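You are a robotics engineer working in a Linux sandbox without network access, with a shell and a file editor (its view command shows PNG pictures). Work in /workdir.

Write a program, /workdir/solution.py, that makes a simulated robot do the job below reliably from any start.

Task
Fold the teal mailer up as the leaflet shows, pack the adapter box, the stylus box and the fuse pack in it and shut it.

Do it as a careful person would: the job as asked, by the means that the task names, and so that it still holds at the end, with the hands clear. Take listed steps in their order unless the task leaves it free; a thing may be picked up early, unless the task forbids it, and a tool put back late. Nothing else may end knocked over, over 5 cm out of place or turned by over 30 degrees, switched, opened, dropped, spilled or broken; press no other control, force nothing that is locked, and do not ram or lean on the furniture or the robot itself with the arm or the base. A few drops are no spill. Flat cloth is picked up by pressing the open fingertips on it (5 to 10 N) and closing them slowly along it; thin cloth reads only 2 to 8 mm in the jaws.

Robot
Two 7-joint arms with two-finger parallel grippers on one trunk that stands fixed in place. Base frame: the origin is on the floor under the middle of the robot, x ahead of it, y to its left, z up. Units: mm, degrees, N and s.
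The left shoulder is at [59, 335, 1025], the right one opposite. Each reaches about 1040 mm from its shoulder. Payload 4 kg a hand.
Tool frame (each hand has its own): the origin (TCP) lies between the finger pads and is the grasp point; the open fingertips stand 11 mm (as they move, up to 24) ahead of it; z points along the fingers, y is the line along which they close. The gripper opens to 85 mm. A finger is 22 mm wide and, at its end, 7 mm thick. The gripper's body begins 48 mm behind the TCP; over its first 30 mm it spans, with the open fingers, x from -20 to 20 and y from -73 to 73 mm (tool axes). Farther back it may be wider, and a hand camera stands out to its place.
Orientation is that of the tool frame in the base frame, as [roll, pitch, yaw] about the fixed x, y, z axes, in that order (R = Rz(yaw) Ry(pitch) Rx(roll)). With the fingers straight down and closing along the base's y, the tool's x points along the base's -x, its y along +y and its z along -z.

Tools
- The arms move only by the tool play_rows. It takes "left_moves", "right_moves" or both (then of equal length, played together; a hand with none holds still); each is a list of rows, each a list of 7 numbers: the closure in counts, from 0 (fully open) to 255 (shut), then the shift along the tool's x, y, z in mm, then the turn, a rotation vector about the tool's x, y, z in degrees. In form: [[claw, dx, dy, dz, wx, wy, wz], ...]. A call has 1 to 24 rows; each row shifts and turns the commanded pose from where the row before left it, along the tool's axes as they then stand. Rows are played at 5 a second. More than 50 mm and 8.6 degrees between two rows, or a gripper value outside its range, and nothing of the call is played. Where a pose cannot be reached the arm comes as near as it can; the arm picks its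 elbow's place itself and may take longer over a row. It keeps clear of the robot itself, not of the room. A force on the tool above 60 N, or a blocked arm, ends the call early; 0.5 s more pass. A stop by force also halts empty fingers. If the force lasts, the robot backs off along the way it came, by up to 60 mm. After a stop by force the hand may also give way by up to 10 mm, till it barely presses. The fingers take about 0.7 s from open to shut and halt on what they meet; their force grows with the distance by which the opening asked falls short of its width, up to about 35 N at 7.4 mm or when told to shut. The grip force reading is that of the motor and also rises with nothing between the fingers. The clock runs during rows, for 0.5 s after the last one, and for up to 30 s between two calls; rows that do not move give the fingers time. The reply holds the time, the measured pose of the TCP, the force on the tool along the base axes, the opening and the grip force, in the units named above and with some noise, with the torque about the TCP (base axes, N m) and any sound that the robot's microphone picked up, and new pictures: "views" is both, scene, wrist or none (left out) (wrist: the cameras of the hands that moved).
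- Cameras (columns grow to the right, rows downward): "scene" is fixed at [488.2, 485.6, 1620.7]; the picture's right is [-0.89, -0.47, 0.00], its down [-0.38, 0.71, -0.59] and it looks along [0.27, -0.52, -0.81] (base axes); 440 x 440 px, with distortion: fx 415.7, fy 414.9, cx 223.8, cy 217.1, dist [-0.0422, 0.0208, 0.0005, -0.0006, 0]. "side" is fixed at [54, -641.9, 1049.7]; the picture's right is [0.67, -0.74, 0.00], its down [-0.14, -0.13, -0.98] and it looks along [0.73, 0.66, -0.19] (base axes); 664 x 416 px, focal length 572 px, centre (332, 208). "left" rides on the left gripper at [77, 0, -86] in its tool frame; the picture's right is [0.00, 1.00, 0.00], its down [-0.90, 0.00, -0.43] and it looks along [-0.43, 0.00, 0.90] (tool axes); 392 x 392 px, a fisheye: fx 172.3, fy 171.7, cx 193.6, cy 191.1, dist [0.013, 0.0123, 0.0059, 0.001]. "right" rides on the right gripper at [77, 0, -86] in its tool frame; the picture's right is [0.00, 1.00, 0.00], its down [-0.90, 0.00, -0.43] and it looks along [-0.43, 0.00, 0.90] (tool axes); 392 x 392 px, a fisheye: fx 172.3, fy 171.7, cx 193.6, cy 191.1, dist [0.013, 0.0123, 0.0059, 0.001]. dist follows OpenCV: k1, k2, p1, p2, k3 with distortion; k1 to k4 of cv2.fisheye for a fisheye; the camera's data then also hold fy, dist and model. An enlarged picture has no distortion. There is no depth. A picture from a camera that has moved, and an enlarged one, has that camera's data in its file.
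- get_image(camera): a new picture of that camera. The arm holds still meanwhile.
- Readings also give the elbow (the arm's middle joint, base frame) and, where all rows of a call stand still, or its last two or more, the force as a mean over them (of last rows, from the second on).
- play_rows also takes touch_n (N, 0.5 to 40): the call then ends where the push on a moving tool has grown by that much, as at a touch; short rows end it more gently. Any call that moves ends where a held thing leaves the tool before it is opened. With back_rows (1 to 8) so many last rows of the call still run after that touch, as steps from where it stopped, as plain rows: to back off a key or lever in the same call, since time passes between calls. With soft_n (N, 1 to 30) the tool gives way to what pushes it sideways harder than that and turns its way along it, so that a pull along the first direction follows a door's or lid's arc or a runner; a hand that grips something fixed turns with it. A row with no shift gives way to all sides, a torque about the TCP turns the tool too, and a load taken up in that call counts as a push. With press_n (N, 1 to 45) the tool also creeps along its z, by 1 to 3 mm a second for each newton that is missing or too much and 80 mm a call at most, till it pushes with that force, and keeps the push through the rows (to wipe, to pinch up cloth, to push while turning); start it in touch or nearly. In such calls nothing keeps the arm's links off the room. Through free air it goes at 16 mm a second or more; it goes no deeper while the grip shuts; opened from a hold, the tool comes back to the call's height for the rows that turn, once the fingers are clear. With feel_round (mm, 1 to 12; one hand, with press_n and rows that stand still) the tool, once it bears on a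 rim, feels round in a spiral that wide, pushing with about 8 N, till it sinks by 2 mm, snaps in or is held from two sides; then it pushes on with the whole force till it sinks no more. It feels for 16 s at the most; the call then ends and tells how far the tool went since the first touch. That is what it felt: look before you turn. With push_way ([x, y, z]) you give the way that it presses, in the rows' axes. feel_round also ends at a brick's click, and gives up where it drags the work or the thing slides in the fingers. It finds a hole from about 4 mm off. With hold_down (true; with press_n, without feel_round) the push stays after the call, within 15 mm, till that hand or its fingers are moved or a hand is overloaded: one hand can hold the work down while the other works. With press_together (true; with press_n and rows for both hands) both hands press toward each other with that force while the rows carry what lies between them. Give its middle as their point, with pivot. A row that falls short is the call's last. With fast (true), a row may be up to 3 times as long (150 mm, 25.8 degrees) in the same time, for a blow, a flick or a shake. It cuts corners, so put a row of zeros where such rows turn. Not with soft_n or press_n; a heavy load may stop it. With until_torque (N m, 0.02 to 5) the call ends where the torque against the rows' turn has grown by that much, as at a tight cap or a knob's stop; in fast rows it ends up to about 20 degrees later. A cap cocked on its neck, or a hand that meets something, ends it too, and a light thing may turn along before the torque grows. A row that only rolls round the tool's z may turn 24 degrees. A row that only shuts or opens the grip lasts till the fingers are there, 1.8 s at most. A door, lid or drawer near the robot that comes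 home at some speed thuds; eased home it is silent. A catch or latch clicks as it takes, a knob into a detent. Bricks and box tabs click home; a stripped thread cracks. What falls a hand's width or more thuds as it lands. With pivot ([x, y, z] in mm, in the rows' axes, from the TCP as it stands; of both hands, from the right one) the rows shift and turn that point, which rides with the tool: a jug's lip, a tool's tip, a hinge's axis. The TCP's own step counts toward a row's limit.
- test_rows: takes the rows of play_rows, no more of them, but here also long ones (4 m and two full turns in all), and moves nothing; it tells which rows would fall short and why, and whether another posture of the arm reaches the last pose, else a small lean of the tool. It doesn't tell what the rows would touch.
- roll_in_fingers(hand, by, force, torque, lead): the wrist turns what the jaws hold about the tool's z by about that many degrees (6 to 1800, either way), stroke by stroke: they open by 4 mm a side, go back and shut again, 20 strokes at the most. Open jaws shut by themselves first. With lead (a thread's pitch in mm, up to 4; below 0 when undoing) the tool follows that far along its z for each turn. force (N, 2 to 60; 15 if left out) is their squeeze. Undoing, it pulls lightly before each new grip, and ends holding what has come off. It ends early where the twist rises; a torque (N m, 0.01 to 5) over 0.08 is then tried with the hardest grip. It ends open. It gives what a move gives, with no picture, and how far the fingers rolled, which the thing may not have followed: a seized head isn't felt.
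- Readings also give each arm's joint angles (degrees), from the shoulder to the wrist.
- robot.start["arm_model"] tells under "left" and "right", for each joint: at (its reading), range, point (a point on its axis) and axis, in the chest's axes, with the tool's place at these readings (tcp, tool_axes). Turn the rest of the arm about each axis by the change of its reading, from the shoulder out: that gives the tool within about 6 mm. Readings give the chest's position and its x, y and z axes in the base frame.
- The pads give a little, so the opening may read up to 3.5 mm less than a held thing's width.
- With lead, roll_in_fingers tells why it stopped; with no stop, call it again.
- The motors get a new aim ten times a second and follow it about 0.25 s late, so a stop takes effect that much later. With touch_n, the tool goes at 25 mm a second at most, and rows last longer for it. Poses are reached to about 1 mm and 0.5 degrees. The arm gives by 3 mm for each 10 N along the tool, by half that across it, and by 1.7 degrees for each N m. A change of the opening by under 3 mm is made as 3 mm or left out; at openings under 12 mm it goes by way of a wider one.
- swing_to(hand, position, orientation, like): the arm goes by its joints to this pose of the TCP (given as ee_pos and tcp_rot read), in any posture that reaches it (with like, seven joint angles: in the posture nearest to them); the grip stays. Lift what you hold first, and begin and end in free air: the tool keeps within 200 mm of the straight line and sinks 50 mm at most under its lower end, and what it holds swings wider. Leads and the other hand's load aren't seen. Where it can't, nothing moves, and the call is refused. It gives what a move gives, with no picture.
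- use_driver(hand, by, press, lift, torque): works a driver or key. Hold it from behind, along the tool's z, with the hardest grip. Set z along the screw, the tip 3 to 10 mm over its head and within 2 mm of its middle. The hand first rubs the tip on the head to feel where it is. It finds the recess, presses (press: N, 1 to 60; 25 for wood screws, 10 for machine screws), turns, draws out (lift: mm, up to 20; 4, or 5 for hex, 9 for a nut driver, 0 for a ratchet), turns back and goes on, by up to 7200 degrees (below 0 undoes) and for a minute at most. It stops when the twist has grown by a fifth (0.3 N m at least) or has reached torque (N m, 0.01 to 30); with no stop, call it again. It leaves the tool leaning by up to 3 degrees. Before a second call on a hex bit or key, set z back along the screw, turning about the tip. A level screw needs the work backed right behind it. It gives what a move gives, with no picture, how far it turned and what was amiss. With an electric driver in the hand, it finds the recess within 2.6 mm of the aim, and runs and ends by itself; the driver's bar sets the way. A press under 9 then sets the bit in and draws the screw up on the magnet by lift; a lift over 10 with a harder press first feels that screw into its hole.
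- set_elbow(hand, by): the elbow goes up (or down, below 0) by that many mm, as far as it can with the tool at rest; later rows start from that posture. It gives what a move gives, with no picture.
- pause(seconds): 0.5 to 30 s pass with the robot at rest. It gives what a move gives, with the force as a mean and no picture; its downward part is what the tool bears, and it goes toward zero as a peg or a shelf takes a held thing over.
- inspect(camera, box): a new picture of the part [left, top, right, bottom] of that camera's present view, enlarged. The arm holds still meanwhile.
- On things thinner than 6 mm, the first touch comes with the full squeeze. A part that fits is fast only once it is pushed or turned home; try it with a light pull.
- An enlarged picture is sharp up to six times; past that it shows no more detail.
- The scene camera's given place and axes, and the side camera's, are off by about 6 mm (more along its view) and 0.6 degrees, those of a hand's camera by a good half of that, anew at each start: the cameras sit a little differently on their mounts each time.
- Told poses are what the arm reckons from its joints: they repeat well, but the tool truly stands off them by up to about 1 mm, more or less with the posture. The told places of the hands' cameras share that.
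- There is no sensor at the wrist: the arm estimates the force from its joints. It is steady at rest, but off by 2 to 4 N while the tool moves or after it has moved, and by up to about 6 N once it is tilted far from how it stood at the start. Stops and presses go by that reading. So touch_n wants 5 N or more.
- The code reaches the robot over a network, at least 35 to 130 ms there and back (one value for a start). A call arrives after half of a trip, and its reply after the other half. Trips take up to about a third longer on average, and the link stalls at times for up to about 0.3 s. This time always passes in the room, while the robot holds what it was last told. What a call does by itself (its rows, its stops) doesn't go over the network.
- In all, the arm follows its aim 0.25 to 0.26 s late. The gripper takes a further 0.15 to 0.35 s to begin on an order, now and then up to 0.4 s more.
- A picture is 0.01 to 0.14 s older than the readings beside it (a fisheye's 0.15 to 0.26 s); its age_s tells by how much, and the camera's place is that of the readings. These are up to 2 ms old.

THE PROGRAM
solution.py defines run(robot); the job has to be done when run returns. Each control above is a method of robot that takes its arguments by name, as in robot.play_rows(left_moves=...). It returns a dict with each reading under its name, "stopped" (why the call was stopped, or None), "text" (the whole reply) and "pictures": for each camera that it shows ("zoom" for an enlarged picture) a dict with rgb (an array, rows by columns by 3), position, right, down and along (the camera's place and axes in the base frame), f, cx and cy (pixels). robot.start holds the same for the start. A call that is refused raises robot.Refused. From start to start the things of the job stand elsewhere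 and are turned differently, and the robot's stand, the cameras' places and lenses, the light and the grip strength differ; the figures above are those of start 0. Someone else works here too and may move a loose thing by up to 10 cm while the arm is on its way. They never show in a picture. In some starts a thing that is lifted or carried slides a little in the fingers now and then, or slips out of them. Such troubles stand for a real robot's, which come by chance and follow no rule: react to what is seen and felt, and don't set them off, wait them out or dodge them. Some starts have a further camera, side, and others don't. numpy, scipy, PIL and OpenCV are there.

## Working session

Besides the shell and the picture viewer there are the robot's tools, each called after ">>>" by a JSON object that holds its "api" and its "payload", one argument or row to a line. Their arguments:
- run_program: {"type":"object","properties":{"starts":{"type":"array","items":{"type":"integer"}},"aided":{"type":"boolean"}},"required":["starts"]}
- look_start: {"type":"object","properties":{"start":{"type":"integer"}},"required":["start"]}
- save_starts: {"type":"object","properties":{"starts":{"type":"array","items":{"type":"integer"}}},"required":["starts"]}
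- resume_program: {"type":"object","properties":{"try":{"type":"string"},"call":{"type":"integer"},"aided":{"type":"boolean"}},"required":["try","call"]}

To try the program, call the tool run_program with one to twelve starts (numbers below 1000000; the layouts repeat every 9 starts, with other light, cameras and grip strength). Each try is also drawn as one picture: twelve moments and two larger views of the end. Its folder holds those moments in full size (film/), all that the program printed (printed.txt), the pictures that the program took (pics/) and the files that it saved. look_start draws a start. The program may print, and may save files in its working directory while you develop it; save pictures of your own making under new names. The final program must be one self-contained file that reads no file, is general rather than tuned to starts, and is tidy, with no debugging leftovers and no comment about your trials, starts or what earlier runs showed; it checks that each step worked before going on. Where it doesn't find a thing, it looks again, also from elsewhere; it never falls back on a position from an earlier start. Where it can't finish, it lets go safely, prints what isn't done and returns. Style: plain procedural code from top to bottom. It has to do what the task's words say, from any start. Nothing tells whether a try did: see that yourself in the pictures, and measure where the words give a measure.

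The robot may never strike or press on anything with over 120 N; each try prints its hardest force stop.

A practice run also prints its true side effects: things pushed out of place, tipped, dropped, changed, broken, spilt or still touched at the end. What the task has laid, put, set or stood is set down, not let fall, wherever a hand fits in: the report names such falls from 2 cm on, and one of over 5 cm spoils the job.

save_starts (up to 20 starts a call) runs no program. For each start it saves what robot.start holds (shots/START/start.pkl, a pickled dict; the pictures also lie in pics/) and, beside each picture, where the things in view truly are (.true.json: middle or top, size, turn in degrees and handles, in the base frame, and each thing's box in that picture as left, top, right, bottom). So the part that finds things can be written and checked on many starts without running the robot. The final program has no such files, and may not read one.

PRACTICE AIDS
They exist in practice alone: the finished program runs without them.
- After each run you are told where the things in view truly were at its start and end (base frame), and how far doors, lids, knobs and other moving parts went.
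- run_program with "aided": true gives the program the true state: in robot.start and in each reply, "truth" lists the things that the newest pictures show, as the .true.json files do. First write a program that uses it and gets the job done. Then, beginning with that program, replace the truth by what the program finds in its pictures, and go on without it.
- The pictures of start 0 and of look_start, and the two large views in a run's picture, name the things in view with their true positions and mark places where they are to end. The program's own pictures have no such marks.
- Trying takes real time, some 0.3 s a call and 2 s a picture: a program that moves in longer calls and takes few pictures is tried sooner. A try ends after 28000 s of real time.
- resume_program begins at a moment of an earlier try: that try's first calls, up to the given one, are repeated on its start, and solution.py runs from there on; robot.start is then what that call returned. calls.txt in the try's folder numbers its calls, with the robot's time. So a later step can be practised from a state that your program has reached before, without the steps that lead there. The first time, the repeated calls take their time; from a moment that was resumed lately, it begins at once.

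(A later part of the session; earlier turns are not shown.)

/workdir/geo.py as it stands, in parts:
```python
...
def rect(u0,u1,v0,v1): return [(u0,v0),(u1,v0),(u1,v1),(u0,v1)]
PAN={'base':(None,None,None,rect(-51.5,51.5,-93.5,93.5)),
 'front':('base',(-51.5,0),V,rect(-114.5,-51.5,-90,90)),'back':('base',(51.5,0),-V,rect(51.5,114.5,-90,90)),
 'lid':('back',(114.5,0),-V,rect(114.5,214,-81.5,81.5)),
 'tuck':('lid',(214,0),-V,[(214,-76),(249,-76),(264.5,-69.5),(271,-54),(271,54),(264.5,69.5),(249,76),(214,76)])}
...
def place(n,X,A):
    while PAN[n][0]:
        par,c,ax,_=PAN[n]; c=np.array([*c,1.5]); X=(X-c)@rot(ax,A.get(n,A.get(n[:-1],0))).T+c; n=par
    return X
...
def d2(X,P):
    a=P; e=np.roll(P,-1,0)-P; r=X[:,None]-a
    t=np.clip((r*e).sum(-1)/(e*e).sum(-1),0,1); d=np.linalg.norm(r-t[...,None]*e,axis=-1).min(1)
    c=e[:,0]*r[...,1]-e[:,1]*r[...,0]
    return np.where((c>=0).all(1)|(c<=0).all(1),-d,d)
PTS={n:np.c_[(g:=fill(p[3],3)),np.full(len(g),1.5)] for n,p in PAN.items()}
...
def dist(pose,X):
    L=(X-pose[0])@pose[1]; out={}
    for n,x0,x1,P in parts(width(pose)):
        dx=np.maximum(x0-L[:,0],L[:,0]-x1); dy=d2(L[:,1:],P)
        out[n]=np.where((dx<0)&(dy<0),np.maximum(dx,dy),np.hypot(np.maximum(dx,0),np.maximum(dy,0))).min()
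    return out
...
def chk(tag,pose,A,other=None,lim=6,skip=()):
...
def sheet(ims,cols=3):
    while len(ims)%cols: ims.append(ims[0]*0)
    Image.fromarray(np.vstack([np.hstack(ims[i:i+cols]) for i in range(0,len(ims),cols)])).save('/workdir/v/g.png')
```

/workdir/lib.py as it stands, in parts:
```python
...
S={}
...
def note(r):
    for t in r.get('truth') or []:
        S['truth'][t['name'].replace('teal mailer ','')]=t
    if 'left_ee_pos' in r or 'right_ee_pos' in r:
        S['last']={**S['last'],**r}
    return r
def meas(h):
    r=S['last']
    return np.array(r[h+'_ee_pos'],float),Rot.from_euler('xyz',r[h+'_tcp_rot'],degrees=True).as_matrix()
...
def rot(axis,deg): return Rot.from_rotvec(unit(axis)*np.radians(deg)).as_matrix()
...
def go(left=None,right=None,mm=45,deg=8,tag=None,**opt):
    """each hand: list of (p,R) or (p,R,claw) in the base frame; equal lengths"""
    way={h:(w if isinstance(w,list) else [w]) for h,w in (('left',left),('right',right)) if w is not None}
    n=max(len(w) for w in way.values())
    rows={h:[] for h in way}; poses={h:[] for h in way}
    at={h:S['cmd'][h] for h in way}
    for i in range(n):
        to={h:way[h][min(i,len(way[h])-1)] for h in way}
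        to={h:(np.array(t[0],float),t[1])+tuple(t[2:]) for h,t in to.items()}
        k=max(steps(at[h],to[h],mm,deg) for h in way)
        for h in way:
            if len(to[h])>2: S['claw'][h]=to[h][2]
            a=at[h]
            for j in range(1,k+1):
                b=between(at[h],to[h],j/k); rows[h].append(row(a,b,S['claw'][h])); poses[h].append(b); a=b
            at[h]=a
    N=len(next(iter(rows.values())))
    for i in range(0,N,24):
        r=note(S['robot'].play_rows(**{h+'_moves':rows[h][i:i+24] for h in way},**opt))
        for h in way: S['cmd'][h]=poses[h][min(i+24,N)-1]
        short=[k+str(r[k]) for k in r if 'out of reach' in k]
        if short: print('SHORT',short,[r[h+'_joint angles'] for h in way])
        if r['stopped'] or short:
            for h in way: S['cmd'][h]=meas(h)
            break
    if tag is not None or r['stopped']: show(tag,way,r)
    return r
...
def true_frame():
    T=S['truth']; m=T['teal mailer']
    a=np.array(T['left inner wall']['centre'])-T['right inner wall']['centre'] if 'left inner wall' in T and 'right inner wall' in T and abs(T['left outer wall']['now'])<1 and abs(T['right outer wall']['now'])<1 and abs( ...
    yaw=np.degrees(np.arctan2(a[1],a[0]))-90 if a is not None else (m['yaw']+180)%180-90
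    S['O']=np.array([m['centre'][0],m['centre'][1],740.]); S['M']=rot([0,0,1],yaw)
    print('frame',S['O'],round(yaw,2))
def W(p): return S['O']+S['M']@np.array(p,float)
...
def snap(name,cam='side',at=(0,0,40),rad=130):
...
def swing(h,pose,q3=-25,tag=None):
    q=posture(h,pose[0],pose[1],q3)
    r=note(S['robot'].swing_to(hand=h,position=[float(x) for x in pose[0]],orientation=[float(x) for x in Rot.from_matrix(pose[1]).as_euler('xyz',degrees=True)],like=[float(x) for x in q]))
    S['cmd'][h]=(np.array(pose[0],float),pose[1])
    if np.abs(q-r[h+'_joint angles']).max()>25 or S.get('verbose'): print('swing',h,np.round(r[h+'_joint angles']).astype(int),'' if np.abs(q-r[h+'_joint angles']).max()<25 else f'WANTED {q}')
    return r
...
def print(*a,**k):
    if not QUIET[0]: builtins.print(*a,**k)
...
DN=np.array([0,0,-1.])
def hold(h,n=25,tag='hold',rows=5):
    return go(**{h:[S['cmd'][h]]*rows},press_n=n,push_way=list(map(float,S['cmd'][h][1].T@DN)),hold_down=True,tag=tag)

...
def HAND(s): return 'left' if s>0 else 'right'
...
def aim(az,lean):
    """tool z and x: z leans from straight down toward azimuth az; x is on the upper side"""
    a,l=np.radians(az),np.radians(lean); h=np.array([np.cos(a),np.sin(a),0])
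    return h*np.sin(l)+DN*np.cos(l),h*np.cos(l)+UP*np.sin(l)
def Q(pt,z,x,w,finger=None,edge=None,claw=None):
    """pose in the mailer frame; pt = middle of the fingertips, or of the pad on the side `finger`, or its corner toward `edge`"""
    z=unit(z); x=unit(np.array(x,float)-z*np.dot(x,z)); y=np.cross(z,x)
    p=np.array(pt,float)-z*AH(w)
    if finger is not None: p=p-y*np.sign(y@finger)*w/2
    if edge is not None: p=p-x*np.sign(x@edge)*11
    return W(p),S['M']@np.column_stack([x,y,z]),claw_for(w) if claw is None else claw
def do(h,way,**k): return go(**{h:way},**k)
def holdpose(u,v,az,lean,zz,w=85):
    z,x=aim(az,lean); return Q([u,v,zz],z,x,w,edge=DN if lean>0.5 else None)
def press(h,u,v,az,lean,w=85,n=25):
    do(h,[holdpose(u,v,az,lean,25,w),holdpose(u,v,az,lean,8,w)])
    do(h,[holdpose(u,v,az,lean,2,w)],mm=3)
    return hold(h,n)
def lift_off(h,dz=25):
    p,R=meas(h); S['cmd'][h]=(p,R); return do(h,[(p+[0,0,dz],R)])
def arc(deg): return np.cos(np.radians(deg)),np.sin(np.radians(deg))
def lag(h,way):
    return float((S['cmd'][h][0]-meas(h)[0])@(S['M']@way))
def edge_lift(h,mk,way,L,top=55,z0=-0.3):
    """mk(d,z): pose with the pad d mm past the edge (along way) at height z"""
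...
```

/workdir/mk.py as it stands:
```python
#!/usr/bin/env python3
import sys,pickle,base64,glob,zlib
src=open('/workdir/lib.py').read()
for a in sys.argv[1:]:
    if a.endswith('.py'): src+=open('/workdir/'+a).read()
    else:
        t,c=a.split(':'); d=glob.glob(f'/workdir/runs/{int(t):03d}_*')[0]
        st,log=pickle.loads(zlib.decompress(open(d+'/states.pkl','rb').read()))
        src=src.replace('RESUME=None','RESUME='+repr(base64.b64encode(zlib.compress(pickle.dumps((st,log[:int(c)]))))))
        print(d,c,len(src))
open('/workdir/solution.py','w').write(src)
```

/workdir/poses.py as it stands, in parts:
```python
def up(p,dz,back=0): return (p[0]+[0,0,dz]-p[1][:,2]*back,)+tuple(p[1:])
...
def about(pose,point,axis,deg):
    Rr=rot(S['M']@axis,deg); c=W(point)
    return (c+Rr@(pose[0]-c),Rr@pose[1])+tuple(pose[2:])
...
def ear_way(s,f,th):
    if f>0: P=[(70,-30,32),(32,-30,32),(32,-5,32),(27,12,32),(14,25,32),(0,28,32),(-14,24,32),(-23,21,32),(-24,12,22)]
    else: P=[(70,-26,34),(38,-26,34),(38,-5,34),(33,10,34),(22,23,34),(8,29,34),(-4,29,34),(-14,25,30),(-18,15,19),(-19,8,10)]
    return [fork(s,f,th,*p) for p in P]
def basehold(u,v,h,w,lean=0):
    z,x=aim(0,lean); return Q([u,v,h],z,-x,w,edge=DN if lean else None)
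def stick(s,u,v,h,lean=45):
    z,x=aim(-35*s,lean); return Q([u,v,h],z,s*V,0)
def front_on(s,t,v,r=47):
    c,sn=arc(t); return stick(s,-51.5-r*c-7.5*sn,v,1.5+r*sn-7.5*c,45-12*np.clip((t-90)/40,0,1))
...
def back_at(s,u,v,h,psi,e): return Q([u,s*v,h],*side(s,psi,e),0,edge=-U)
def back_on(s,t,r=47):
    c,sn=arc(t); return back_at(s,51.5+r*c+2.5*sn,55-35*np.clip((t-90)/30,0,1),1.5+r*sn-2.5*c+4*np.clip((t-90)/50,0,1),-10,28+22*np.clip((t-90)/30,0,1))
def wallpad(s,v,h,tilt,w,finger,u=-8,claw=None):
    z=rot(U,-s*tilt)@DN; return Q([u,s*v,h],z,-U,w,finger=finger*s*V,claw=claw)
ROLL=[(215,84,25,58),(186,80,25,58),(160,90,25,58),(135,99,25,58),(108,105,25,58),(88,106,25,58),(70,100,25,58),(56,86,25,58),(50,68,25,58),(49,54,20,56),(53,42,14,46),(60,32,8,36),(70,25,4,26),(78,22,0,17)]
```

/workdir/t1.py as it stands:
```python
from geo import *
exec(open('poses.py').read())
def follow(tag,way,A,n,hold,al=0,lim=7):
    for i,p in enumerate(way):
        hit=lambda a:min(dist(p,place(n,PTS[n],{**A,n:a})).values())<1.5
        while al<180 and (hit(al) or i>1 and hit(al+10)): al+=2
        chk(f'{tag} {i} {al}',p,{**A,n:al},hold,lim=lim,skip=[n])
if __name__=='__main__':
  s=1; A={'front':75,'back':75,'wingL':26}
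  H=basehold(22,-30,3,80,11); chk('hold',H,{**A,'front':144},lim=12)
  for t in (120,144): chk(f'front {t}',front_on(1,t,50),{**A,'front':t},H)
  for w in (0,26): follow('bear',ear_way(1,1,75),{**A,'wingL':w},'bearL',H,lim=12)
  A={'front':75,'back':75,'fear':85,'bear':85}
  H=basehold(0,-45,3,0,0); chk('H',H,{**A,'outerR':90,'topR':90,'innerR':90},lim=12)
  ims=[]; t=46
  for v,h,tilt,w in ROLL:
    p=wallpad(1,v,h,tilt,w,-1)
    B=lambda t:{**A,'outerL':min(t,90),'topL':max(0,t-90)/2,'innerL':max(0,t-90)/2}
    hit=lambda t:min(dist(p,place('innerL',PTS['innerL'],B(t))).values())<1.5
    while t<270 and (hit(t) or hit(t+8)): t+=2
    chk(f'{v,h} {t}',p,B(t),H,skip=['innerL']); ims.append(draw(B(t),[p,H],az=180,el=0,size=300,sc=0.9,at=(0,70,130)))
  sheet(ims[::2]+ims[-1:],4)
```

View /workdir/runs/031_start4/film.png

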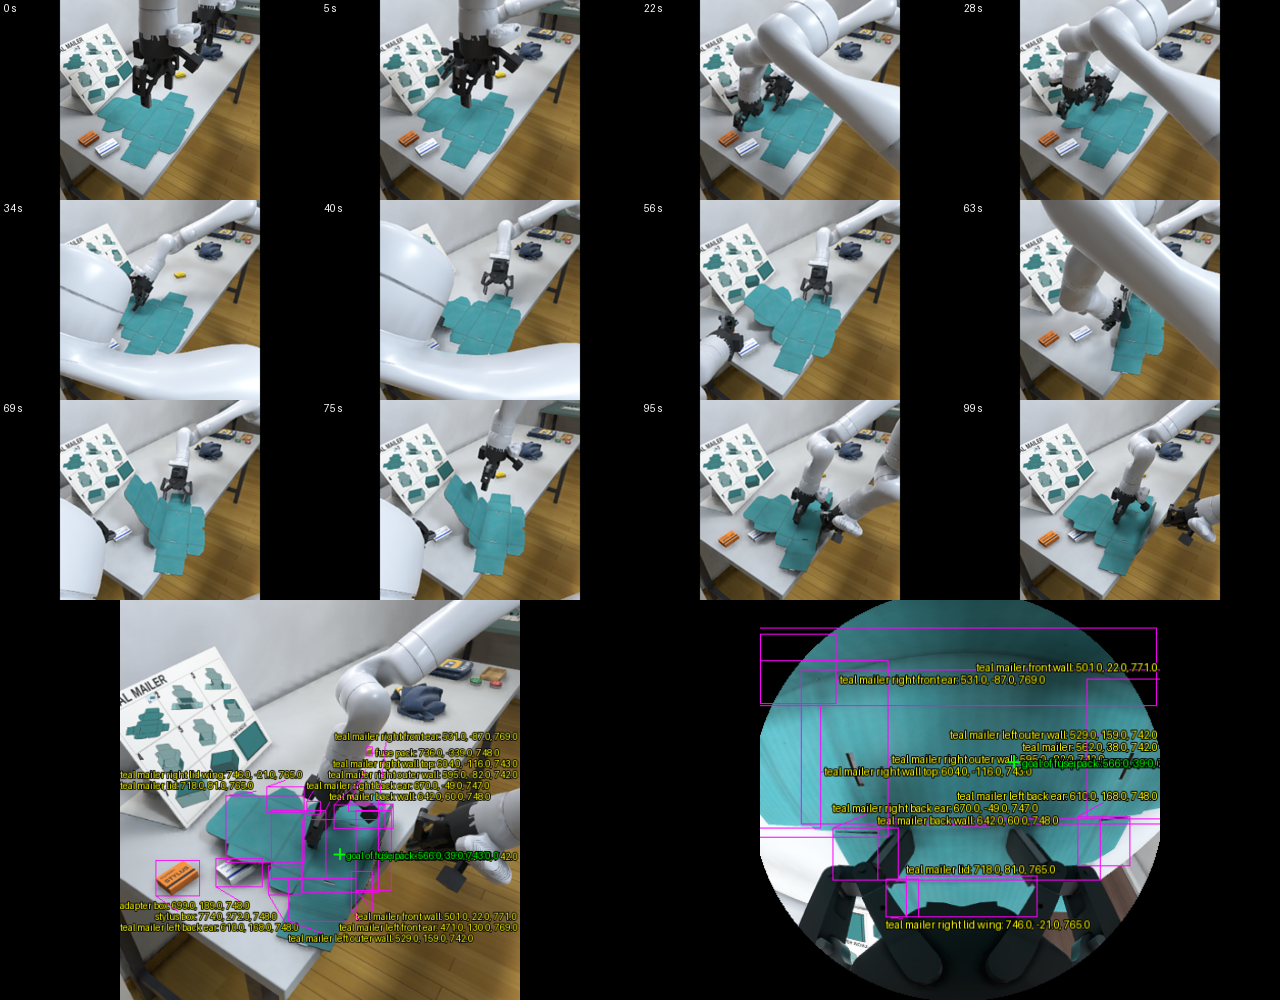

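```bash
cd /workdir
cat > t3.py <<'EOF'
from geo import *
import json
ims=[]
for k in range(9):
    T={}
    for cam in ('scene','left','right'):
        d=json.load(open(f'shots/{k}/pics/000_{cam}.true.json')); d=d if isinstance(d,list) else d['things']
        T.update({t['name']:t for t in d})
    m=T['teal mailer']; R=rot(UP,m['yaw']+90)[:2,:2]; c=np.array(m['centre'][:2])
    img=np.full((300,480,3),230,np.uint8); px=lambda X:np.round(np.c_[210-X[:,1]*.5,500-X[:,0]*.5]).astype(np.int32)
    edge=522 if k==0 else 479; cv2.line(img,(0,int(500-edge/2)),(480,int(500-edge/2)),(0,0,0))
    for n,p in PAN.items(): cv2.fillPoly(img,[px(np.array(p[3])@R.T+c)],(60,170,160))
    c2=np.array([edge+90.5,c[1]+55*R[1,0]])
    for n,p in PAN.items(): cv2.polylines(img,[px(np.array(p[3])+c2)],True,(200,0,0))
    o=[]
    for n,col in (('adapter box',(255,255,255)),('stylus box',(230,120,20)),('fuse pack',(230,210,20))):
        if n not in T: continue
        t=T[n]; P=np.array(rect(-.5,.5,-.5,.5))*t['size'][:2]@rot(UP,t['yaw'])[:2,:2].T+t['centre'][:2]
        cv2.fillPoly(img,[px(P)],col); cv2.polylines(img,[px(P)],True,(0,0,0))
        o.append((t['centre'][:2],t['yaw'],round(min(d2(PTS[q][:,:2]@R.T+c,P).min() for q in PAN))))
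    print(k,o); cv2.putText(img,str(k),(5,20),0,0.7,(0,0,0),2); ims.append(img)
sheet(ims,3)
EOF
python3 t3.py
```

```text
0 [([742.0, 316.0], -94.0, 24), ([842.0, 252.0], -107.0, 64), ([822.0, -365.0], -115.0, 227)]
1 [([706.0, 310.0], -87.0, 45), ([863.0, 270.0], -74.0, 51), ([708.0, -250.0], -112.0, 73)]
2 [([689.0, 249.0], -95.0, 34), ([758.0, 260.0], -81.0, 89), ([781.0, -315.0], -134.0, 102)]
3 [([707.0, 247.0], -89.0, 44), ([813.0, 240.0], -95.0, 106), ([864.0, -249.0], -78.0, 81)]
4 [([686.0, 264.0], -105.0, 27), ([774.0, 272.0], -94.0, 34), ([736.0, -339.0], -124.0, 140)]
5 [([716.0, 197.0], -96.0, 57), ([803.0, 189.0], -121.0, 58), ([849.0, -390.0], -77.0, 158)]
6 [([566.0, 211.0], -101.0, 68), ([668.0, 165.0], -78.0, 77), ([823.0, -343.0], -138.0, 51)]
7 [([669.0, 254.0], -105.0, 34), ([751.0, 260.0], -95.0, 77), ([748.0, -343.0], -63.0, 70)]
8 [([748.0, 164.0], -97.0, 27), ([700.0, 262.0], -64.0, 28), ([761.0, -296.0], -92.0, 89)]
```

View /workdir/v/g.png

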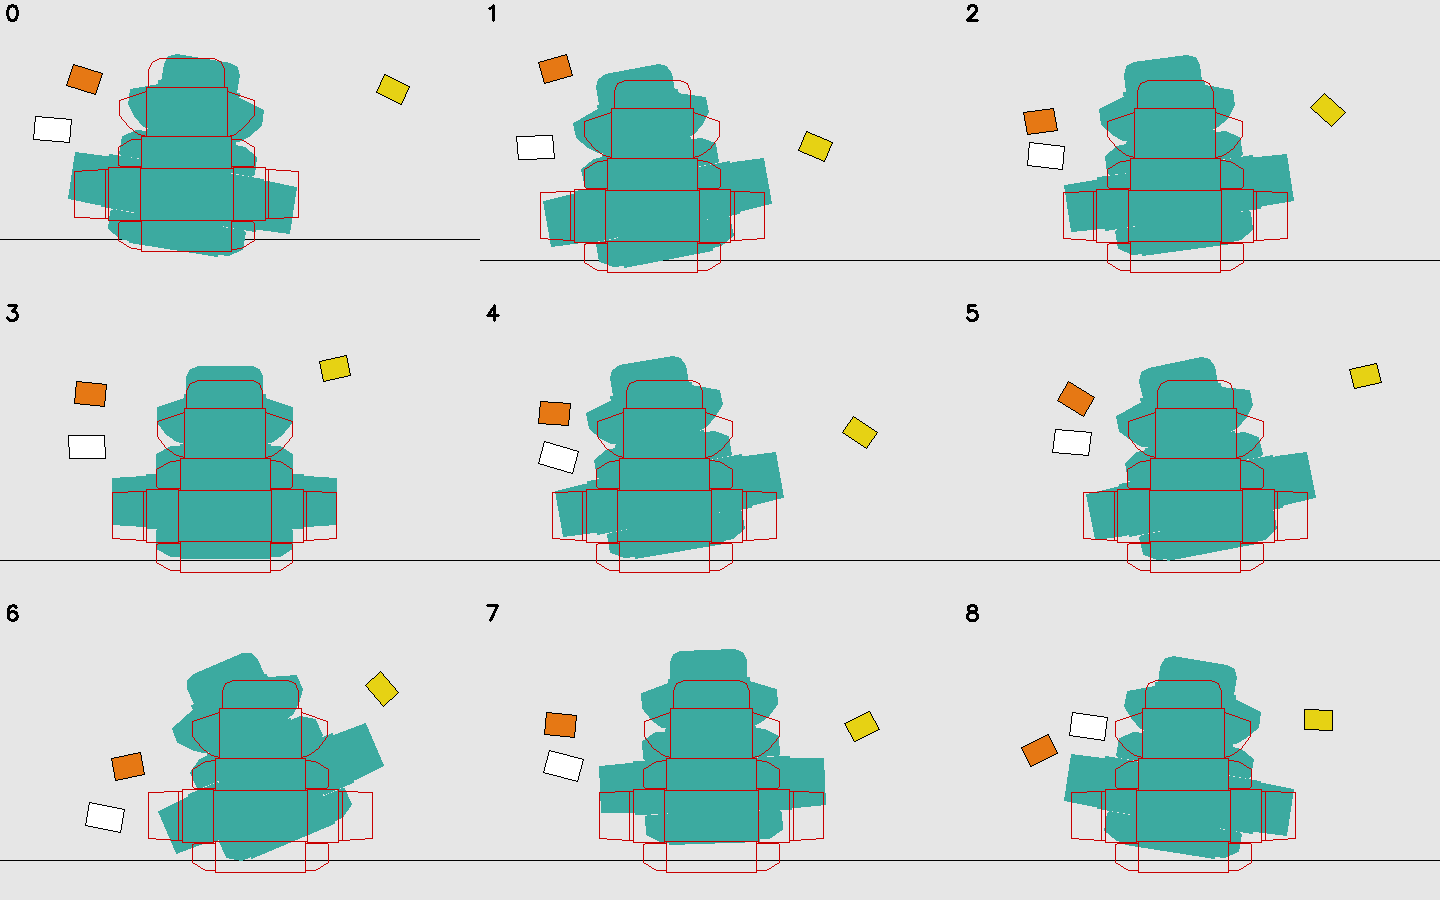

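```bash
cd /workdir; python3 - <<'EOF'
s=open('poses.py').read()
s=s.replace('''z,x=aim(0,lean); return Q([u,v,h],z,-x,w,edge=DN if lean else None)''','''z,x=aim(0,lean); return Q([u,v,h],z,x,w,edge=DN if lean else None)''')
s=s.replace('''z=rot(U,-s*tilt)@DN; return Q([u,s*v,h],z,-U,w,finger=finger*s*V,claw=claw)''','''z,x=aim(0,18); Rr=rot(U,-s*tilt); return Q([u,s*v,h],Rr@z,Rr@x,w,finger=finger*s*V,claw=claw,edge=edge)''').replace("u=-8,claw=None","u=4,claw=None,edge=None")
s=s.replace("aim(-35*s,lean)","aim(-15*s,lean)")
open('poses.py','w').write(s)
EOF
cat > t4.py <<'EOF'
from t1 import *
H=basehold(28,20,3,80,0); chk('hold',H,{'front':144},lim=12)
for t in (90,120,144): chk(f'front {t}',front_on(-1,t,-45),{'front':t},H)
A={'front':75,'back':75,'wingR':27}
for b in (75,90):
  H=basehold(8,20,3,75,20); chk('hold2',H,{**A,'back':b},lim=12)
follow('bear',ear_way(-1,1,75)[5:],A,'bearR',H,al=90)
follow('fear',ear_way(-1,-1,75)[5:],{**A,'bearR':85},'fearR',H,al=90)
A={'front':75,'back':75,'fear':85,'bear':85}
H=basehold(8,-10,3,60,20); chk('hold3',H,A,lim=12)
H=basehold(8,-42,3,0,20); chk('hold4',H,A,lim=12);t=46
for v,h,tilt,w in ROLL:
    p=wallpad(1,v,h,tilt,w,-1)
    B=lambda t:{**A,'outerL':min(t,90),'topL':max(0,t-90)/2,'innerL':max(0,t-90)/2}
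    hit=lambda t:min(dist(p,place('innerL',PTS['innerL'],B(t))).values())<1.5
    while t<270 and (hit(t) or hit(t+8)): t+=2
    chk(f'{v,h} {t}',p,B(t),H,skip=['innerL'],lim=5)
EOF
python3 t4.py
```

```text
hold base:pad+ -0; back:pad+ 11
front 90 front:pad- -0
front 120 front:pad- 2; HAND:fing- 39
front 144 front:pad- 4; HAND:fing- 25
hold2 base:pad+ 0; lid:cam3 11
hold2 base:pad+ 0; lid:cam2 -6; tuck:cam2 6
bear 0 102 back:pad+ 6; HAND:pad- 39
bear 1 130 back:pad+ 3; HAND:fing- 29
bear 2 146 back:pad+ 3; HAND:fing- 23
bear 3 160 back:pad+ 2; HAND:fing- 29
fear 0 96 front:pad+ 4
fear 1 118 front:pad+ 4; HAND:pad- 32
fear 2 136 front:pad+ 4; HAND:fing- 25
fear 3 154 front:pad+ 3; HAND:fing- 29
fear 4 168 front:pad+ 1; HAND:joint- 34
hold3 base:pad+ 0
hold4 base:pad+ 0; fearR:olink+ 11
(215, 84) 46 
(186, 80) 50 
(160, 90) 62 
(135, 99) 76 
(108, 105) 90 
(88, 106) 112 
(70, 100) 136 
(56, 86) 162 HAND:fing+ 26
(50, 68) 188 HAND:fing+ 24
(49, 54) 206 HAND:joint+ 19
(53, 42) 222 bearL:pad- 3; fearL:pad- 4; outerL:pad- 2; HAND:joint+ 14
(60, 32) 236 bearL:pad- 1; fearL:pad- 2; outerL:pad- 0; HAND:olink+ 13
(70, 25) 252 bearL:pad- 1; fearL:pad- 1; outerL:pad- 1; topL:pad- 4; HAND:olink+ 15
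(78, 22) 262 bearL:pad- -1; fearL:pad- -0; outerL:pad- -0; topL:joint- 1; HAND:olink+ 13
```

```bash
cd /workdir; python3 - <<'EOF'
s=open('poses.py').read()
s=s.replace("(60,32,8,36),(70,25,4,26),(78,22,0,17)","(60,34,8,37),(70,29,4,27),(78,28,0,18)").replace("z,x=aim(0,18); Rr","z,x=aim(0,22); Rr")
open('poses.py','w').write(s)
s=open('lib.py').read()
s=s.replace("        if short: print('SHORT'","        for h in way:\n            q=np.abs(r[h+'_joint angles'])\n            if (q>[170,120,170,140,170,112,170]).any(): print('LIMIT',h,r[h+'_joint angles'])\n        if short: print('SHORT'")
open('lib.py','w').write(s)
EOF
cat > st3.py <<'EOF'
def refit():
    m=S['truth']['teal mailer']
    S['O']=np.array([m['centre'][0],m['centre'][1],740.]); S['M']=rot([0,0,1],(m['yaw']+180)%180-90)
def travel(h,pose,z=110,**k):
    p,R=S['cmd'][h][:2]; z=740+z
    way=[(np.r_[p[:2],z],R)] if p[2]<z-5 else []
    return do(h,way+[(np.r_[pose[0][:2],max(z,pose[0][2])],)+tuple(pose[1:]),pose],**k)
def square(edge):
    S['watch']=[]
    yc=W([55,0,0])[1]; goal=edge+90.5+48.4+7; start={}
    def tip(s,x,h):
        z,xx=aim(-90*s,8); R=np.column_stack([xx,np.cross(z,xx),z]); return np.array([x,yc+s*start[s][1],740+h+1.5])-z*24.3,R,255
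    for s in (1,-1):
        c=W([48.4,s*178,0]); start[s]=(max(c[0]+14+10*abs(S['M'][0,1]),goal+6),max(s*(c[1]-yc),176))
        swing(HAND(s),tip(s,start[s][0],130))
    both=lambda f,**k:go(left=[f(1)],right=[f(-1)],**k)
    both(lambda s:tip(s,start[s][0],10),mm=25); both(lambda s:tip(s,start[s][0],0.3),mm=3,tag='down')
    far=max(start[s][0] for s in start)
    xs=np.linspace(far,goal,int((far-goal)/7)+2)[1:]
    go(left=[tip(1,min(x,start[1][0]),0.3) for x in xs],right=[tip(-1,min(x,start[-1][0]),0.3) for x in xs],tag='pushed')
    both(lambda s:tip(s,goal+4,5)); both(lambda s:tip(s,goal+4,110),tag='up'); refit()
def wingpad(s,v,h,tilt=3,w=85,claw=None):
    z,x=aim(0,15); Rr=rot(U,-tilt*s)
    return Q([173,s*v,h],Rr@z,Rr@x,w,finger=s*V,edge=DN,claw=claw)
def wing_lift(s):
    a,b=HAND(s),HAND(-s); S['watch']=[a+' lid wing','lid','back wall']
    travel(a,wingpad(s,165,110),130)
    travel(b,holdpose(165,-40*s,55*s,40,60),130)
    press(b,165,-40*s,55*s,40,n=35)
    refit()
    edge_lift(a,lambda d,h:wingpad(s,135-d,h),-s*V,53.5,top=54)
    def on(t,r,off=0,**k):
        c,sn=arc(t); return wingpad(s,81.5+r*c+(1.5+off)*sn,1.5+r*sn-(1.5+off)*c,**k)
    do(a,[wingpad(s,146,40,35,50),wingpad(s,144,7,35,50),wingpad(s,132,7,35,50)],tag='under')
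    do(a,[on(33,42,tilt=35,w=50),on(45,33,tilt=35,w=50),on(55,25,tilt=35,w=50)],mm=6,tag='55')
    do(a,[on(55,25,tilt=35,w=30)]*2+[on(55,25,tilt=35,w=12)]*2+[on(55,25,tilt=35,w=3,claw=255)]*4,tag='pinch')
    lift_off(b,30); refit()
def lid_raise(s):
    a,b=HAND(s),HAND(-s)
    do(b,[holdpose(130,-170*s,70*s,42,90,74),holdpose(0,-170*s,90*s,45,90,74),holdpose(0,-146*s,90*s,45,50,74)])
    press(b,0,-146*s,90*s,45,74,n=45)
    p0=S['cmd'][a]
    do(a,[about(p0,[51.5,0,1.5],-V,t) for t in np.arange(6,91,6)],tag='roll')
    do(a,[about(p0,[51.5,0,1.5],-V,t) for t in np.arange(82,43,-8)],tag='back')
    p,R=S['cmd'][a]
    do(a,[(p,R,150)]*3+[(p-R[:,2]*60,R,150)],tag='off')
def back_push(s):
    a=HAND(s); S['watch']=['back wall','lid',a+' back ear',a+' lid wing']; refit()
    at=lambda *p:back_at(s,*p)
    do(a,[at(150,200,110,20,27),at(172,170,46,20,27),at(172,65,42,20,27)],tag='under')
    do(a,[at(115,62,42,8,26),at(80,55,43,-5,26),at(60,55,44,-10,28)],mm=10,tag='80')
    do(a,[back_on(s,t) for t in range(90,139,6)],tag='138')
    for t in (165,): do(a,[back_on(s,t-18),back_on(s,t-10),back_on(s,t-5),back_on(s,t)],tag=str(t))
    do(a,[back_on(s,t) for t in range(158,87,-10)]+[at(80,55,44,-10,28),at(95,170,70,-10,28),at(95,220,120,-10,28)],tag='rel')
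def base_hold(h,u,v,w,lean=0,n=40,far=True):
    if far: travel(h,basehold(u-12,v,100,w,lean),110)
    do(h,[basehold(u,v,30,w,lean),basehold(u,v,9,w,lean)])
    do(h,[basehold(u,v,2,w,lean)],mm=3); hold(h,n); refit()
def front_wall(s,v):
    a=HAND(s); S['watch']=['front wall',a+' front ear']
    travel(a,stick(s,-150,v,30),90)
    do(a,[stick(s,-145,v,-14),stick(s,-106,v,-26)],tag='under')
    do(a,[stick(s,-106,v,8)],mm=8,tag='up')
    do(a,[front_on(s,t,v) for t in range(26,91,8)],tag='90')
    do(a,[front_on(s,t,v) for t in range(98,139,8)],tag='138')
    do(a,[front_on(s,t,v) for t in (147,155,160,165)],tag='165')
    do(a,[front_on(s,t,v) for t in range(158,69,-11)]+[stick(s,-100,v+20*s,90),stick(s,-80,190*s,130)],tag='rel')
def ear(s,f):
    a=HAND(s); wall='back wall' if f>0 else 'front wall'; n=a+(' back ear' if f>0 else ' front ear'); S['watch']=[n,wall]
    way=ear_way(s,f,75)
    do(a,[up(way[0],60,40)]+way[:2],tag='at')
    do(a,way[2:5],mm=10,tag='75')
    do(a,way[5:8],mm=10,tag='135')
    do(a,way[8:]+way[-1:]*2,mm=8,tag='full')
    do(a,way[7:4:-1]+[up(way[5],10,60),(up(way[5],50,70)[0]+S['M']@V*s*50,way[5][1])],mm=20,tag='rest')
def side_wall(s):
    a=HAND(s); S['watch']=[a+' outer wall',a+' wall top',a+' inner wall','front wall','back wall',a+' front ear',a+' back ear']
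    mk=lambda d,h:wallpad(s,224-d,h,3,85,1,u=-14,edge=DN)
    travel(a,mk(-10,60),110)
    do(a,[mk(-9,20),mk(-7,6)]); do(a,[mk(-5,-0.3)]*2,mm=3); d=6
    for i in range(4):
        do(a,[mk(d,-0.3)],mm=3,tag='in'); c=lag(a,-s*V)
        if c>3.3: break
        d+=max(2,2*(4-c))
    L=130.5
    at=lambda t,k=1:mk(d-(1-k)*c+L-L*arc(t)[0]-1.5*arc(t)[1],-0.3+L*arc(t)[1])
    do(a,[at(t) for t in (1.5,3,5,8,12,16,21,27)]+[at(34,.8),at(41,.6),at(48,.4),at(55,.2)],tag='lift')
    do(a,[mk(224-v,h) for v,h in ((150,104),(130,104),(110,104),(95,104))],tag='90')
    do(a,[mk(224-v,h) for v,h in ((130,104),(170,104),(205,125))]+[wallpad(s,215,135,25,58,-1)],tag='off')
    way=[wallpad(s,v,h,tilt,w,-1) for v,h,tilt,w in ROLL]
    do(a,way[:6],mm=20,tag='over')
    do(a,way[6:9],mm=10,tag='flat')
    snap('flat',cam='side',at=(0,s*70,50),rad=110)
    do(a,way[9:12],mm=8,tag='down')
    do(a,way[12:]+way[-1:],mm=6,tag='17')
    do(a,[wallpad(s,85,28,0,10,-1,claw=255)]*5,tag='shut')
    snap('shut',cam='side',at=(0,s*70,50),rad=110)
def leave(h,s):
    p,R=meas(h); S['cmd'][h]=(p,R); do(h,[(p+S['M']@[-20,0,110],R),(p+S['M']@[-30,190*s,130],R)])
def stage1(s,edge=479):
    a,b=HAND(s),HAND(-s)
    true_frame(); square(edge)
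    base_hold(b,28,-20*s,80); front_wall(s,45*s); lift_off(b,60)
    wing_lift(s); lid_raise(s); back_push(s)
def main(robot):
    stage1(-1)
    lift_off('left',60); refit(); base_hold('left',8,20,75,23)
    ear(-1,1); ear(-1,-1)
    leave('left',1); base_hold('right',8,-15,65,23)
    ear(1,1); ear(1,-1)
    leave('right',-1); base_hold('left',8,42,0,23)
    side_wall(-1)
    do('right',[wallpad(-1,75,28,0,30,-1)]*3+[wallpad(-1,75,120,0,30,-1)],tag='open')
    snap('end',cam='side',at=(0,-40,50),rad=130)
EOF
./mk.py poses.py st3.py
```

```text
(no output)
```

>>> {"api": "run_program", "payload": {
  "starts": [4],
  "aided": true
}}

```text
start 4: the program ran to its end; ended at 204 s after 96 calls; force stops 0; side effects: post box is still touched; post box back is still touched; picture: runs/032_start4/film.png
truly, at the start (base frame, mm): teal mailer middle [612.0, 42.0, 741.0], turned -80.0 degrees; adapter box middle [686.0, 264.0, 748.0], turned -105.0 degrees; teal mailer inside top [616.0, 43.0, 743.0], turned -80.0 degrees; stylus box middle [774.0, 272.0, 748.0], turned -94.0 degrees; fuse pack middle [736.0, -339.0, 748.0], turned -124.0 degrees; teal mailer right front ear middle [550.0, -82.0, 741.0], turned to -0.0 degrees (shut 90.0, open 0.0); teal mailer right wall top middle [639.0, -115.0, 741.0], turned to -0.0 degrees (shut 90.0, open 0.0); teal mailer left inner wall middle [579.0, 233.0, 741.0], turned to -0.0 degrees (shut 90.0, open 0.0); teal mailer right outer wall middle [633.0, -81.0, 741.0], turned to -0.0 degrees (shut 90.0, open 0.0); teal mailer left front ear middle [512.0, 139.0, 741.0], turned to -0.0 degrees (shut 90.0, open 0.0); teal mailer right inner wall middle [645.0, -149.0, 741.0], turned to -0.0 degrees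 (shut 90.0, open 0.0); teal mailer left wall top middle [585.0, 200.0, 741.0], turned to -0.0 degrees (shut 90.0, open 0.0); teal mailer left outer wall middle [591.0, 166.0, 741.0], turned to -0.0 degrees (shut 90.0, open 0.0); teal mailer front wall middle [530.0, 28.0, 741.0], turned to 0.0 degrees (shut 90.0, open 0.0); teal mailer right back ear middle [711.0, -55.0, 741.0], turned to 0.0 degrees (shut 90.0, open 0.0); teal mailer left back ear middle [673.0, 167.0, 741.0], turned to 0.0 degrees (shut 90.0, open 0.0)
truly, at the end (base frame, mm): teal mailer middle [579.0, -10.0, 742.0], turned -68.0 degrees; adapter box middle [639.0, 208.0, 748.0], turned -109.0 degrees; teal mailer inside top [583.0, -8.0, 743.0], turned -68.0 degrees; stylus box middle [774.0, 272.0, 748.0], turned -94.0 degrees; fuse pack middle [736.0, -339.0, 748.0], turned -124.0 degrees; teal mailer left back ear middle [609.0, 124.0, 755.0], turned to -1.2 degrees (shut 90.0, open 0.0); teal mailer left outer wall middle [532.0, 106.0, 742.0], turned to 1.3 degrees (shut 90.0, open 0.0); teal mailer left wall top middle [519.0, 138.0, 743.0], turned to -0.1 degrees (shut 90.0, open 0.0); teal mailer back wall middle [652.0, 20.0, 756.0], turned to 28.3 degrees (shut 90.0, open 0.0); teal mailer left lid wing middle [679.0, 144.0, 795.0], turned to 0.4 degrees (shut 90.0, open 0.0); teal mailer right front ear middle [576.0, -110.0, 778.0], turned to 86.8 degrees (shut 90.0, open 0.0); teal mailer left front ear middle [477.0, 70.0, 769.0], turned to -6.7 degrees (shut 90.0, open 0.0); teal mailer left inner wall middle [506.0, 170.0, 744.0], turned to 0.1 degrees (shut 90.0, open 0.0); teal mailer right back ear middle [677.0, -72.0, 775.0], turned to 79.4 degrees (shut 90.0, open 0.0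); teal mailer lid middle [719.0, 47.0, 795.0], turned to -0.2 degrees (shut 90.0, open 0.0); teal mailer front wall middle [521.0, -33.0, 771.0], turned to 70.1 degrees (shut 90.0, open 0.0)
truly, parts that move: teal mailer right front ear turns from 90 (shut) to 0 (open) degrees: -0 at the start, -18 to 165 on the way, 86.8 at the end; teal mailer right wall top turns from 90 (shut) to 0 (open) degrees: -0 at the start, -0.3 to -0 on the way, -0.3 at the end; teal mailer left inner wall turns from 90 (shut) to 0 (open) degrees: -0 at the start, -0.4 to 0.1 on the way, 0.1 at the end; teal mailer right outer wall turns from 90 (shut) to 0 (open) degrees: -0 at the start, -0.1 to 0.4 on the way, 0.2 at the end; teal mailer left front ear turns from 90 (shut) to 0 (open) degrees: -0 at the start, -18 to -0 on the way, -6.7 at the end; teal mailer right inner wall turns from 90 (shut) to 0 (open) degrees: -0 at the start, -0.1 to -0 on the way, -0.1 at the end; teal mailer left wall top turns from 90 (shut) to 0 (open) degrees: -0 at the start, -0.7 to 2.2 on the way, -0.1 at the end; teal mailer left outer wall turns from 90 (shut) to 0 (open) degrees: -0 at the start, -1.7 to 2 on the way, 1.3 at the end
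e 5,3,9 F 1,3,16 w35 | -1.4 69.2 | 0,0,1 y1 t0
#67 [75] 150s l 45,129,41 e 0,0,0 F 0,-2,3 w32 | 1.6 68.8 | -21,-17,1 y16 t0
#68 [135] 152s l 49,93,40 e 1,0,0 F -1,1,3 w32 | -0.7 64.2 | -24,-41,2 y18 t0
#69 [full] 153s l 53,90,39 e 0,-1,0 F 0,-1,2 w22 | -1.6 62.7 | -24,-44,2 y18 t0
#70 [rest] 156s l 29,228,122 e 0,0,1 F 0,0,5 w32 | -1.3 62.6 | -24,-44,1 y18 t0
#71 [at] 161s l -104,140,30 e 0,0,0 F -2,-1,3 w32 | -6.7 72.5 | -6,-57,6 y23 t5
#72 [75] 163s l -56,124,44 e 1,-1,1 F -2,-2,2 w32 | -6.7 72.5 | -4,-58,2 y23 t0
#73 [135] 165s l -52,88,45 e 0,0,0 F 0,1,0 w29 | -6.7 72.5 | -4,-58,2 y23 t0
#74 [full] 166s l -59,83,44 e 0,-1,1 F 0,-1,0 w10 | -6.7 72.5 | -4,-58,2 y23 t0
#75 [rest] 169s l -66,197,153 e 0,0,0 F 1,-2,2 w34 | -6.7 72.5 | -4,-58,2 y23 t0
#80 [hold] 179s l 10,41,29 e 1,-1,0 F -13,6,40 w0 | -6.7 72.4 | -3,-57,2 y23 t0
#84 [in] 184s r -9,-182,17 e -1,-6,1 F -1,-8,0 w86 | -0.0 -0.0 0.0 72.4 28.5 86.5 79.4 | 1,-1,2 y22 t0
#85 [lift] 187s r -9,-126,124 e -1,1,1 F 3,-1,-1 w85 | 0.2 -0.3 0.0 72.4 28.4 86.5 79.4 | 1,-1,2 y22 t0
#86 [90] 189s r -9,-53,121 e -1,0,0 F 1,-1,0 w85 | 0.2 -0.3 0.0 72.4 28.4 86.5 79.4 | 1,-1,2 y22 t0
#87 [off] 191s r -3,-247,140 e 0,2,1 F 1,0,0 w58 | 0.2 -0.3 -0.1 72.4 28.4 86.5 79.4 | 1,-1,2 y22 t0
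#88 [over] 195s r -3,-122,111 e 0,0,1 F 0,0,0 w58 | 0.2 -0.3 -0.1 72.4 28.4 86.5 79.4 | 1,-2,2 y22 t0
#89 [flat] 197s r -4,-83,73 e 0,1,1 F 1,0,1 w58 | 0.2 -0.3 -0.1 72.3 28.4 86.5 79.4 | 1,-3,2 y22 t0
  angles flat {'back wall': 28, 'front wall': 72, 'left back ear': -1, 'left front ear': -7, 'left outer wall': 1, 'right back ear': 79, 'right front ear': 86, 'right lid wing': 28} base [ 1.1 -2.6  2. ] -68.0 0
#91 [down] 199s r -5,-82,53 e 0,-1,1 F 2,-1,0 w37 | 0.2 -0.3 -0.1 72.3 28.4 86.5 79.4 | 1,-3,2 y22 t0
#92 [17] 200s r -5,-87,51 e 0,0,0 F 2,0,0 w18 | 0.2 -0.3 -0.1 72.2 28.4 86.8 79.4 | 1,-3,2 y22 t0
#93 [shut] 202s r -6,-90,52 e 0,0,1 F 1,0,-1 w0 | 0.2 -0.3 -0.1 70.1 28.3 86.8 79.4 | 2,-3,2 y22 t0
  angles shut {'back wall': 28, 'front wall': 70, 'left back ear': -1, 'left front ear': -7, 'left outer wall': 1, 'right back ear': 79, 'right front ear': 87, 'right lid wing': 28} base [ 2. -3.  2.] -68.0 0
#95 [open] 204s r -6,-90,142 e -1,0,0 F 1,0,-1 w30 | 0.2 -0.3 -0.1 70.1 28.3 86.8 79.4 | 2,-3,2 y22 t0
  angles end {'back wall': 28, 'front wall': 70, 'left back ear': -1, 'left front ear': -7, 'left outer wall': 1, 'right back ear': 79, 'right front ear': 87, 'right lid wing': 28} base [ 2. -3.  2.] -68.0 0
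calls 96 real 368
```

```bash
cd /workdir; head -46 runs/032_start4/printed.txt | cut -c1-150
```

```text
frame [612.  42. 740.] 9.8
#4 [down] 12s l 65,180,26 e 0,0,0 F -2,0,-1 w0 r 63,-184,26 e 0,0,0 F 0,-1,0 w0 |  | 0,0,1 y10 t0
#5 [pushed] 16s l 45,183,26 e 0,-1,0 F -1,0,-1 w0 r -15,-170,26 e 1,0,0 F 0,0,0 w0 |  | -39,17,2 y0 t0
#7 [up] 18s l 49,183,136 e 0,-1,0 F 0,0,0 w0 r -12,-170,135 e 1,1,-1 F 0,0,0 w0 |  | -39,17,2 y0 t0
#11 [hold] 26s l 28,17,12 e 0,-3,-3 F -15,5,38 w87 |  | 0,0,1 y0 t0
#13 [under] 33s r -122,-49,-8 e 0,1,0 F 1,-1,0 w0 | 0.8 0.0 | 1,0,1 y0 t0
#14 [up] 34s r -123,-49,25 e 0,1,0 F 1,0,-4 w0 | 24.8 0.0 | 2,-1,1 y1 t0
#15 [90] 37s r -75,-48,67 e 0,1,1 F -1,0,-2 w0 | 83.1 0.0 | 4,-2,1 y1 t0
#16 [138] 38s r -35,-47,61 e 0,2,2 F -3,1,0 w0 | 125.7 0.0 | 5,-2,1 y1 t0
#17 [165] 40s r -23,-47,50 e -3,2,9 F -8,-1,13 w0 | 144.0 -18.0 | 5,-2,1 y1 t0
LIMIT right [-14.2, 45.5, -69.4, 141.1, -58.0, -63.0, -48.0]
#18 [rel] 43s r -96,-193,149 e 0,1,1 F 3,1,0 w0 | 73.1 -6.8 | 5,-2,1 y1 t0
#19 [None] 44s l 28,20,30 e 0,0,0 F 0,0,0 w80 STOP stopped in row 2 (left hand): the held thing left the tool; the commanded pose is now the measured 
#24 [hold] 56s l 167,39,18 e 1,0,0 F -12,5,35 w86 | 0.1 0.1 -0.0 | 5,-1,2 y1 t0
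#27 [in] 61s r 183,-94,15 e 3,-9,-1 F 0,-9,0 w86 | 0.0 0.1 -0.0 | 1,-1,2 y1 t0
#28 [lift] 64s r 182,-71,59 e 1,-2,1 F 2,-3,0 w85 | 53.7 0.1 -0.0 | 1,-1,2 y1 t0
#30 [under] 66s r 179,-125,40 e 1,0,0 F 1,-1,2 w50 | 23.0 0.1 -0.0 | 1,-1,2 y1 t0
#31 [55] 68s r 179,-90,54 e 0,0,-1 F 1,-3,0 w51 | 54.5 0.1 -0.0 | 1,-1,2 y1 t0
#32 [pinch] 70s r 178,-111,43 e 1,0,-1 F 2,-3,1 w3 | 55.5 0.1 -0.0 | 1,-1,2 y1 t0
#37 [hold] 78s l -1,146,18 e -1,-3,-2 F -5,0,44 w82 | 54.7 -0.2 0.1 | 1,0,2 y1 t0
#38 [roll] 83s r 10,-113,128 e 0,-1,2 F 7,-2,3 w3 | 54.4 5.3 0.1 | -2,-1,2 y0 t0
#39 [back] 84s r 100,-114,124 e 1,-2,0 F 2,-3,2 w3 | 53.8 5.5 44.6 | -2,-1,3 y0 t1
#40 [off] 86s r 54,-146,143 e 1,-1,0 F 2,1,0 w35 | 28.0 5.5 44.6 | -2,-1,2 y0 t0
#41 [under] 90s r 176,-91,52 e 1,-2,-1 F 2,-2,1 w0 | 38.2 1.7 0.1 35.5 | 0,0,2 y0 t0
#42 [80] 93s r 76,-77,56 e 1,-2,0 F 3,-1,2 w0 | 79.1 2.8 0.1 32.0 | 0,0,5 y0 t2
#43 [138] 95s r 35,-35,58 e 3,-2,1 F 4,-1,3 w0 | 130.7 1.2 0.1 28.2 | 0,0,2 y0 t0
#44 [165] 96s r 28,-35,51 e 7,-2,13 F 5,-4,16 w0 | 141.7 1.2 -7.4 28.2 | 0,0,1 y0 t0
#45 [rel] 100s r 110,-240,132 e 0,-1,0 F 0,0,2 w0 | 70.0 1.2 -0.8 28.2 | 0,0,2 y0 t0
#46 [None] 101s l -5,149,47 e 0,0,0 F -2,0,1 w72 STOP stopped in row 2 (left hand): the held thing left the tool; the commanded pose is now the measur
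#50 [hold] 109s l 15,20,15 e 2,0,-5 F -8,5,35 w88 | 69.7 0.4 -0.8 28.2 | 1,0,1 y0 t0
#51 [at] 112s r 99,-148,27 e 1,0,0 F 1,0,2 w32 | -0.8 69.7 | 0,0,1 y0 t0
#52 [75] 114s r 45,-130,42 e 0,0,1 F 2,-1,1 w32 | 71.0 81.3 | 0,0,1 y0 t0
#53 [135] 115s r 49,-92,40 e 0,0,0 F 0,-1,2 w32 | 139.8 69.9 | 0,0,1 y0 t0
#54 [full] 116s r 53,-91,40 e 1,0,0 F 2,-3,2 w23 | 154.6 70.7 | 0,0,1 y0 t0
#55 [rest] 119s r 30,-228,122 e 1,0,0 F 1,0,2 w32 | 79.6 69.9 | 0,0,1 y0 t0
#56 [at] 125s r -102,-140,32 e 1,0,1 F 2,0,1 w35 | -6.7 72.8 | 0,0,1 y0 t0
#57 [75] 127s r -57,-124,44 e 0,0,1 F 0,-1,0 w34 | 66.2 82.0 | 0,0,1 y0 t0
#58 [135] 129s r -53,-89,46 e 0,0,2 F 1,0,1 w30 | 132.6 71.4 | 1,-1,1 y0 t0
#59 [full] 131s r -59,-84,45 e 1,0,1 F 1,1,1 w10 | 165.0 74.3 | 1,-1,1 y0 t0
#60 [rest] 133s r -65,-198,153 e 1,-1,1 F 1,0,1 w34 | 86.8 72.8 | 2,-2,1 y1 t0
#61 [None] 134s l -1,20,63 e 0,0,0 F 0,1,2 w75 STOP stopped in row 3 (left hand): the held thing left the tool; the commanded pose is now the measured
SHORT ['right hand out of reach, approached as far as the arm canrow 11 (row 11: the arm would meet the other arm; short by 4.0 mm and 2.0 degrees)'] 
SHORT ['right hand out of reach, approached as far as the arm canrow 1 (row 1: the arm would meet the other arm; short by 29.0 mm and 6.0 degrees)'] [
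SHORT ['right hand out of reach, approached as far as the arm canrow 21 (row 21: the arm would meet the other arm; short by 3.0 mm and 0.0 degrees)'] 
SHORT ["right hand out of reach, approached as far as the arm canrow 1 (row 1: the arm would meet the robot's body; short by 0.0 mm and 0.0 degrees)"]
#65 [hold] 144s r -6,-57,127 e 0,0,0 F 1,-17,7 w66 <right hand out of reach, approached as far as the arm can=row 1 (row 1: the arm would meet the rob
```

```bash
cd /workdir
python3 - <<'EOF'
s=open('st3.py').read()
s=s.replace('''p,R=meas(h); S['cmd'][h]=(p,R); do(h,[(p+S['M']@[-20,0,110],R),(p+S['M']@[-30,190*s,130],R)])''','''p,R=meas(h); S['cmd'][h]=(p,R); way=[(p+S['M']@[-20,0,110],R),(p+S['M']@[-30,190*s,130],R)]
    if do(h,way)['stopped']: do(h,way)''')
open('st3.py','w').write(s)
EOF
./mk.py poses.py st3.py 32:60
```

```text
/workdir/runs/032_start4 60 2247321
```

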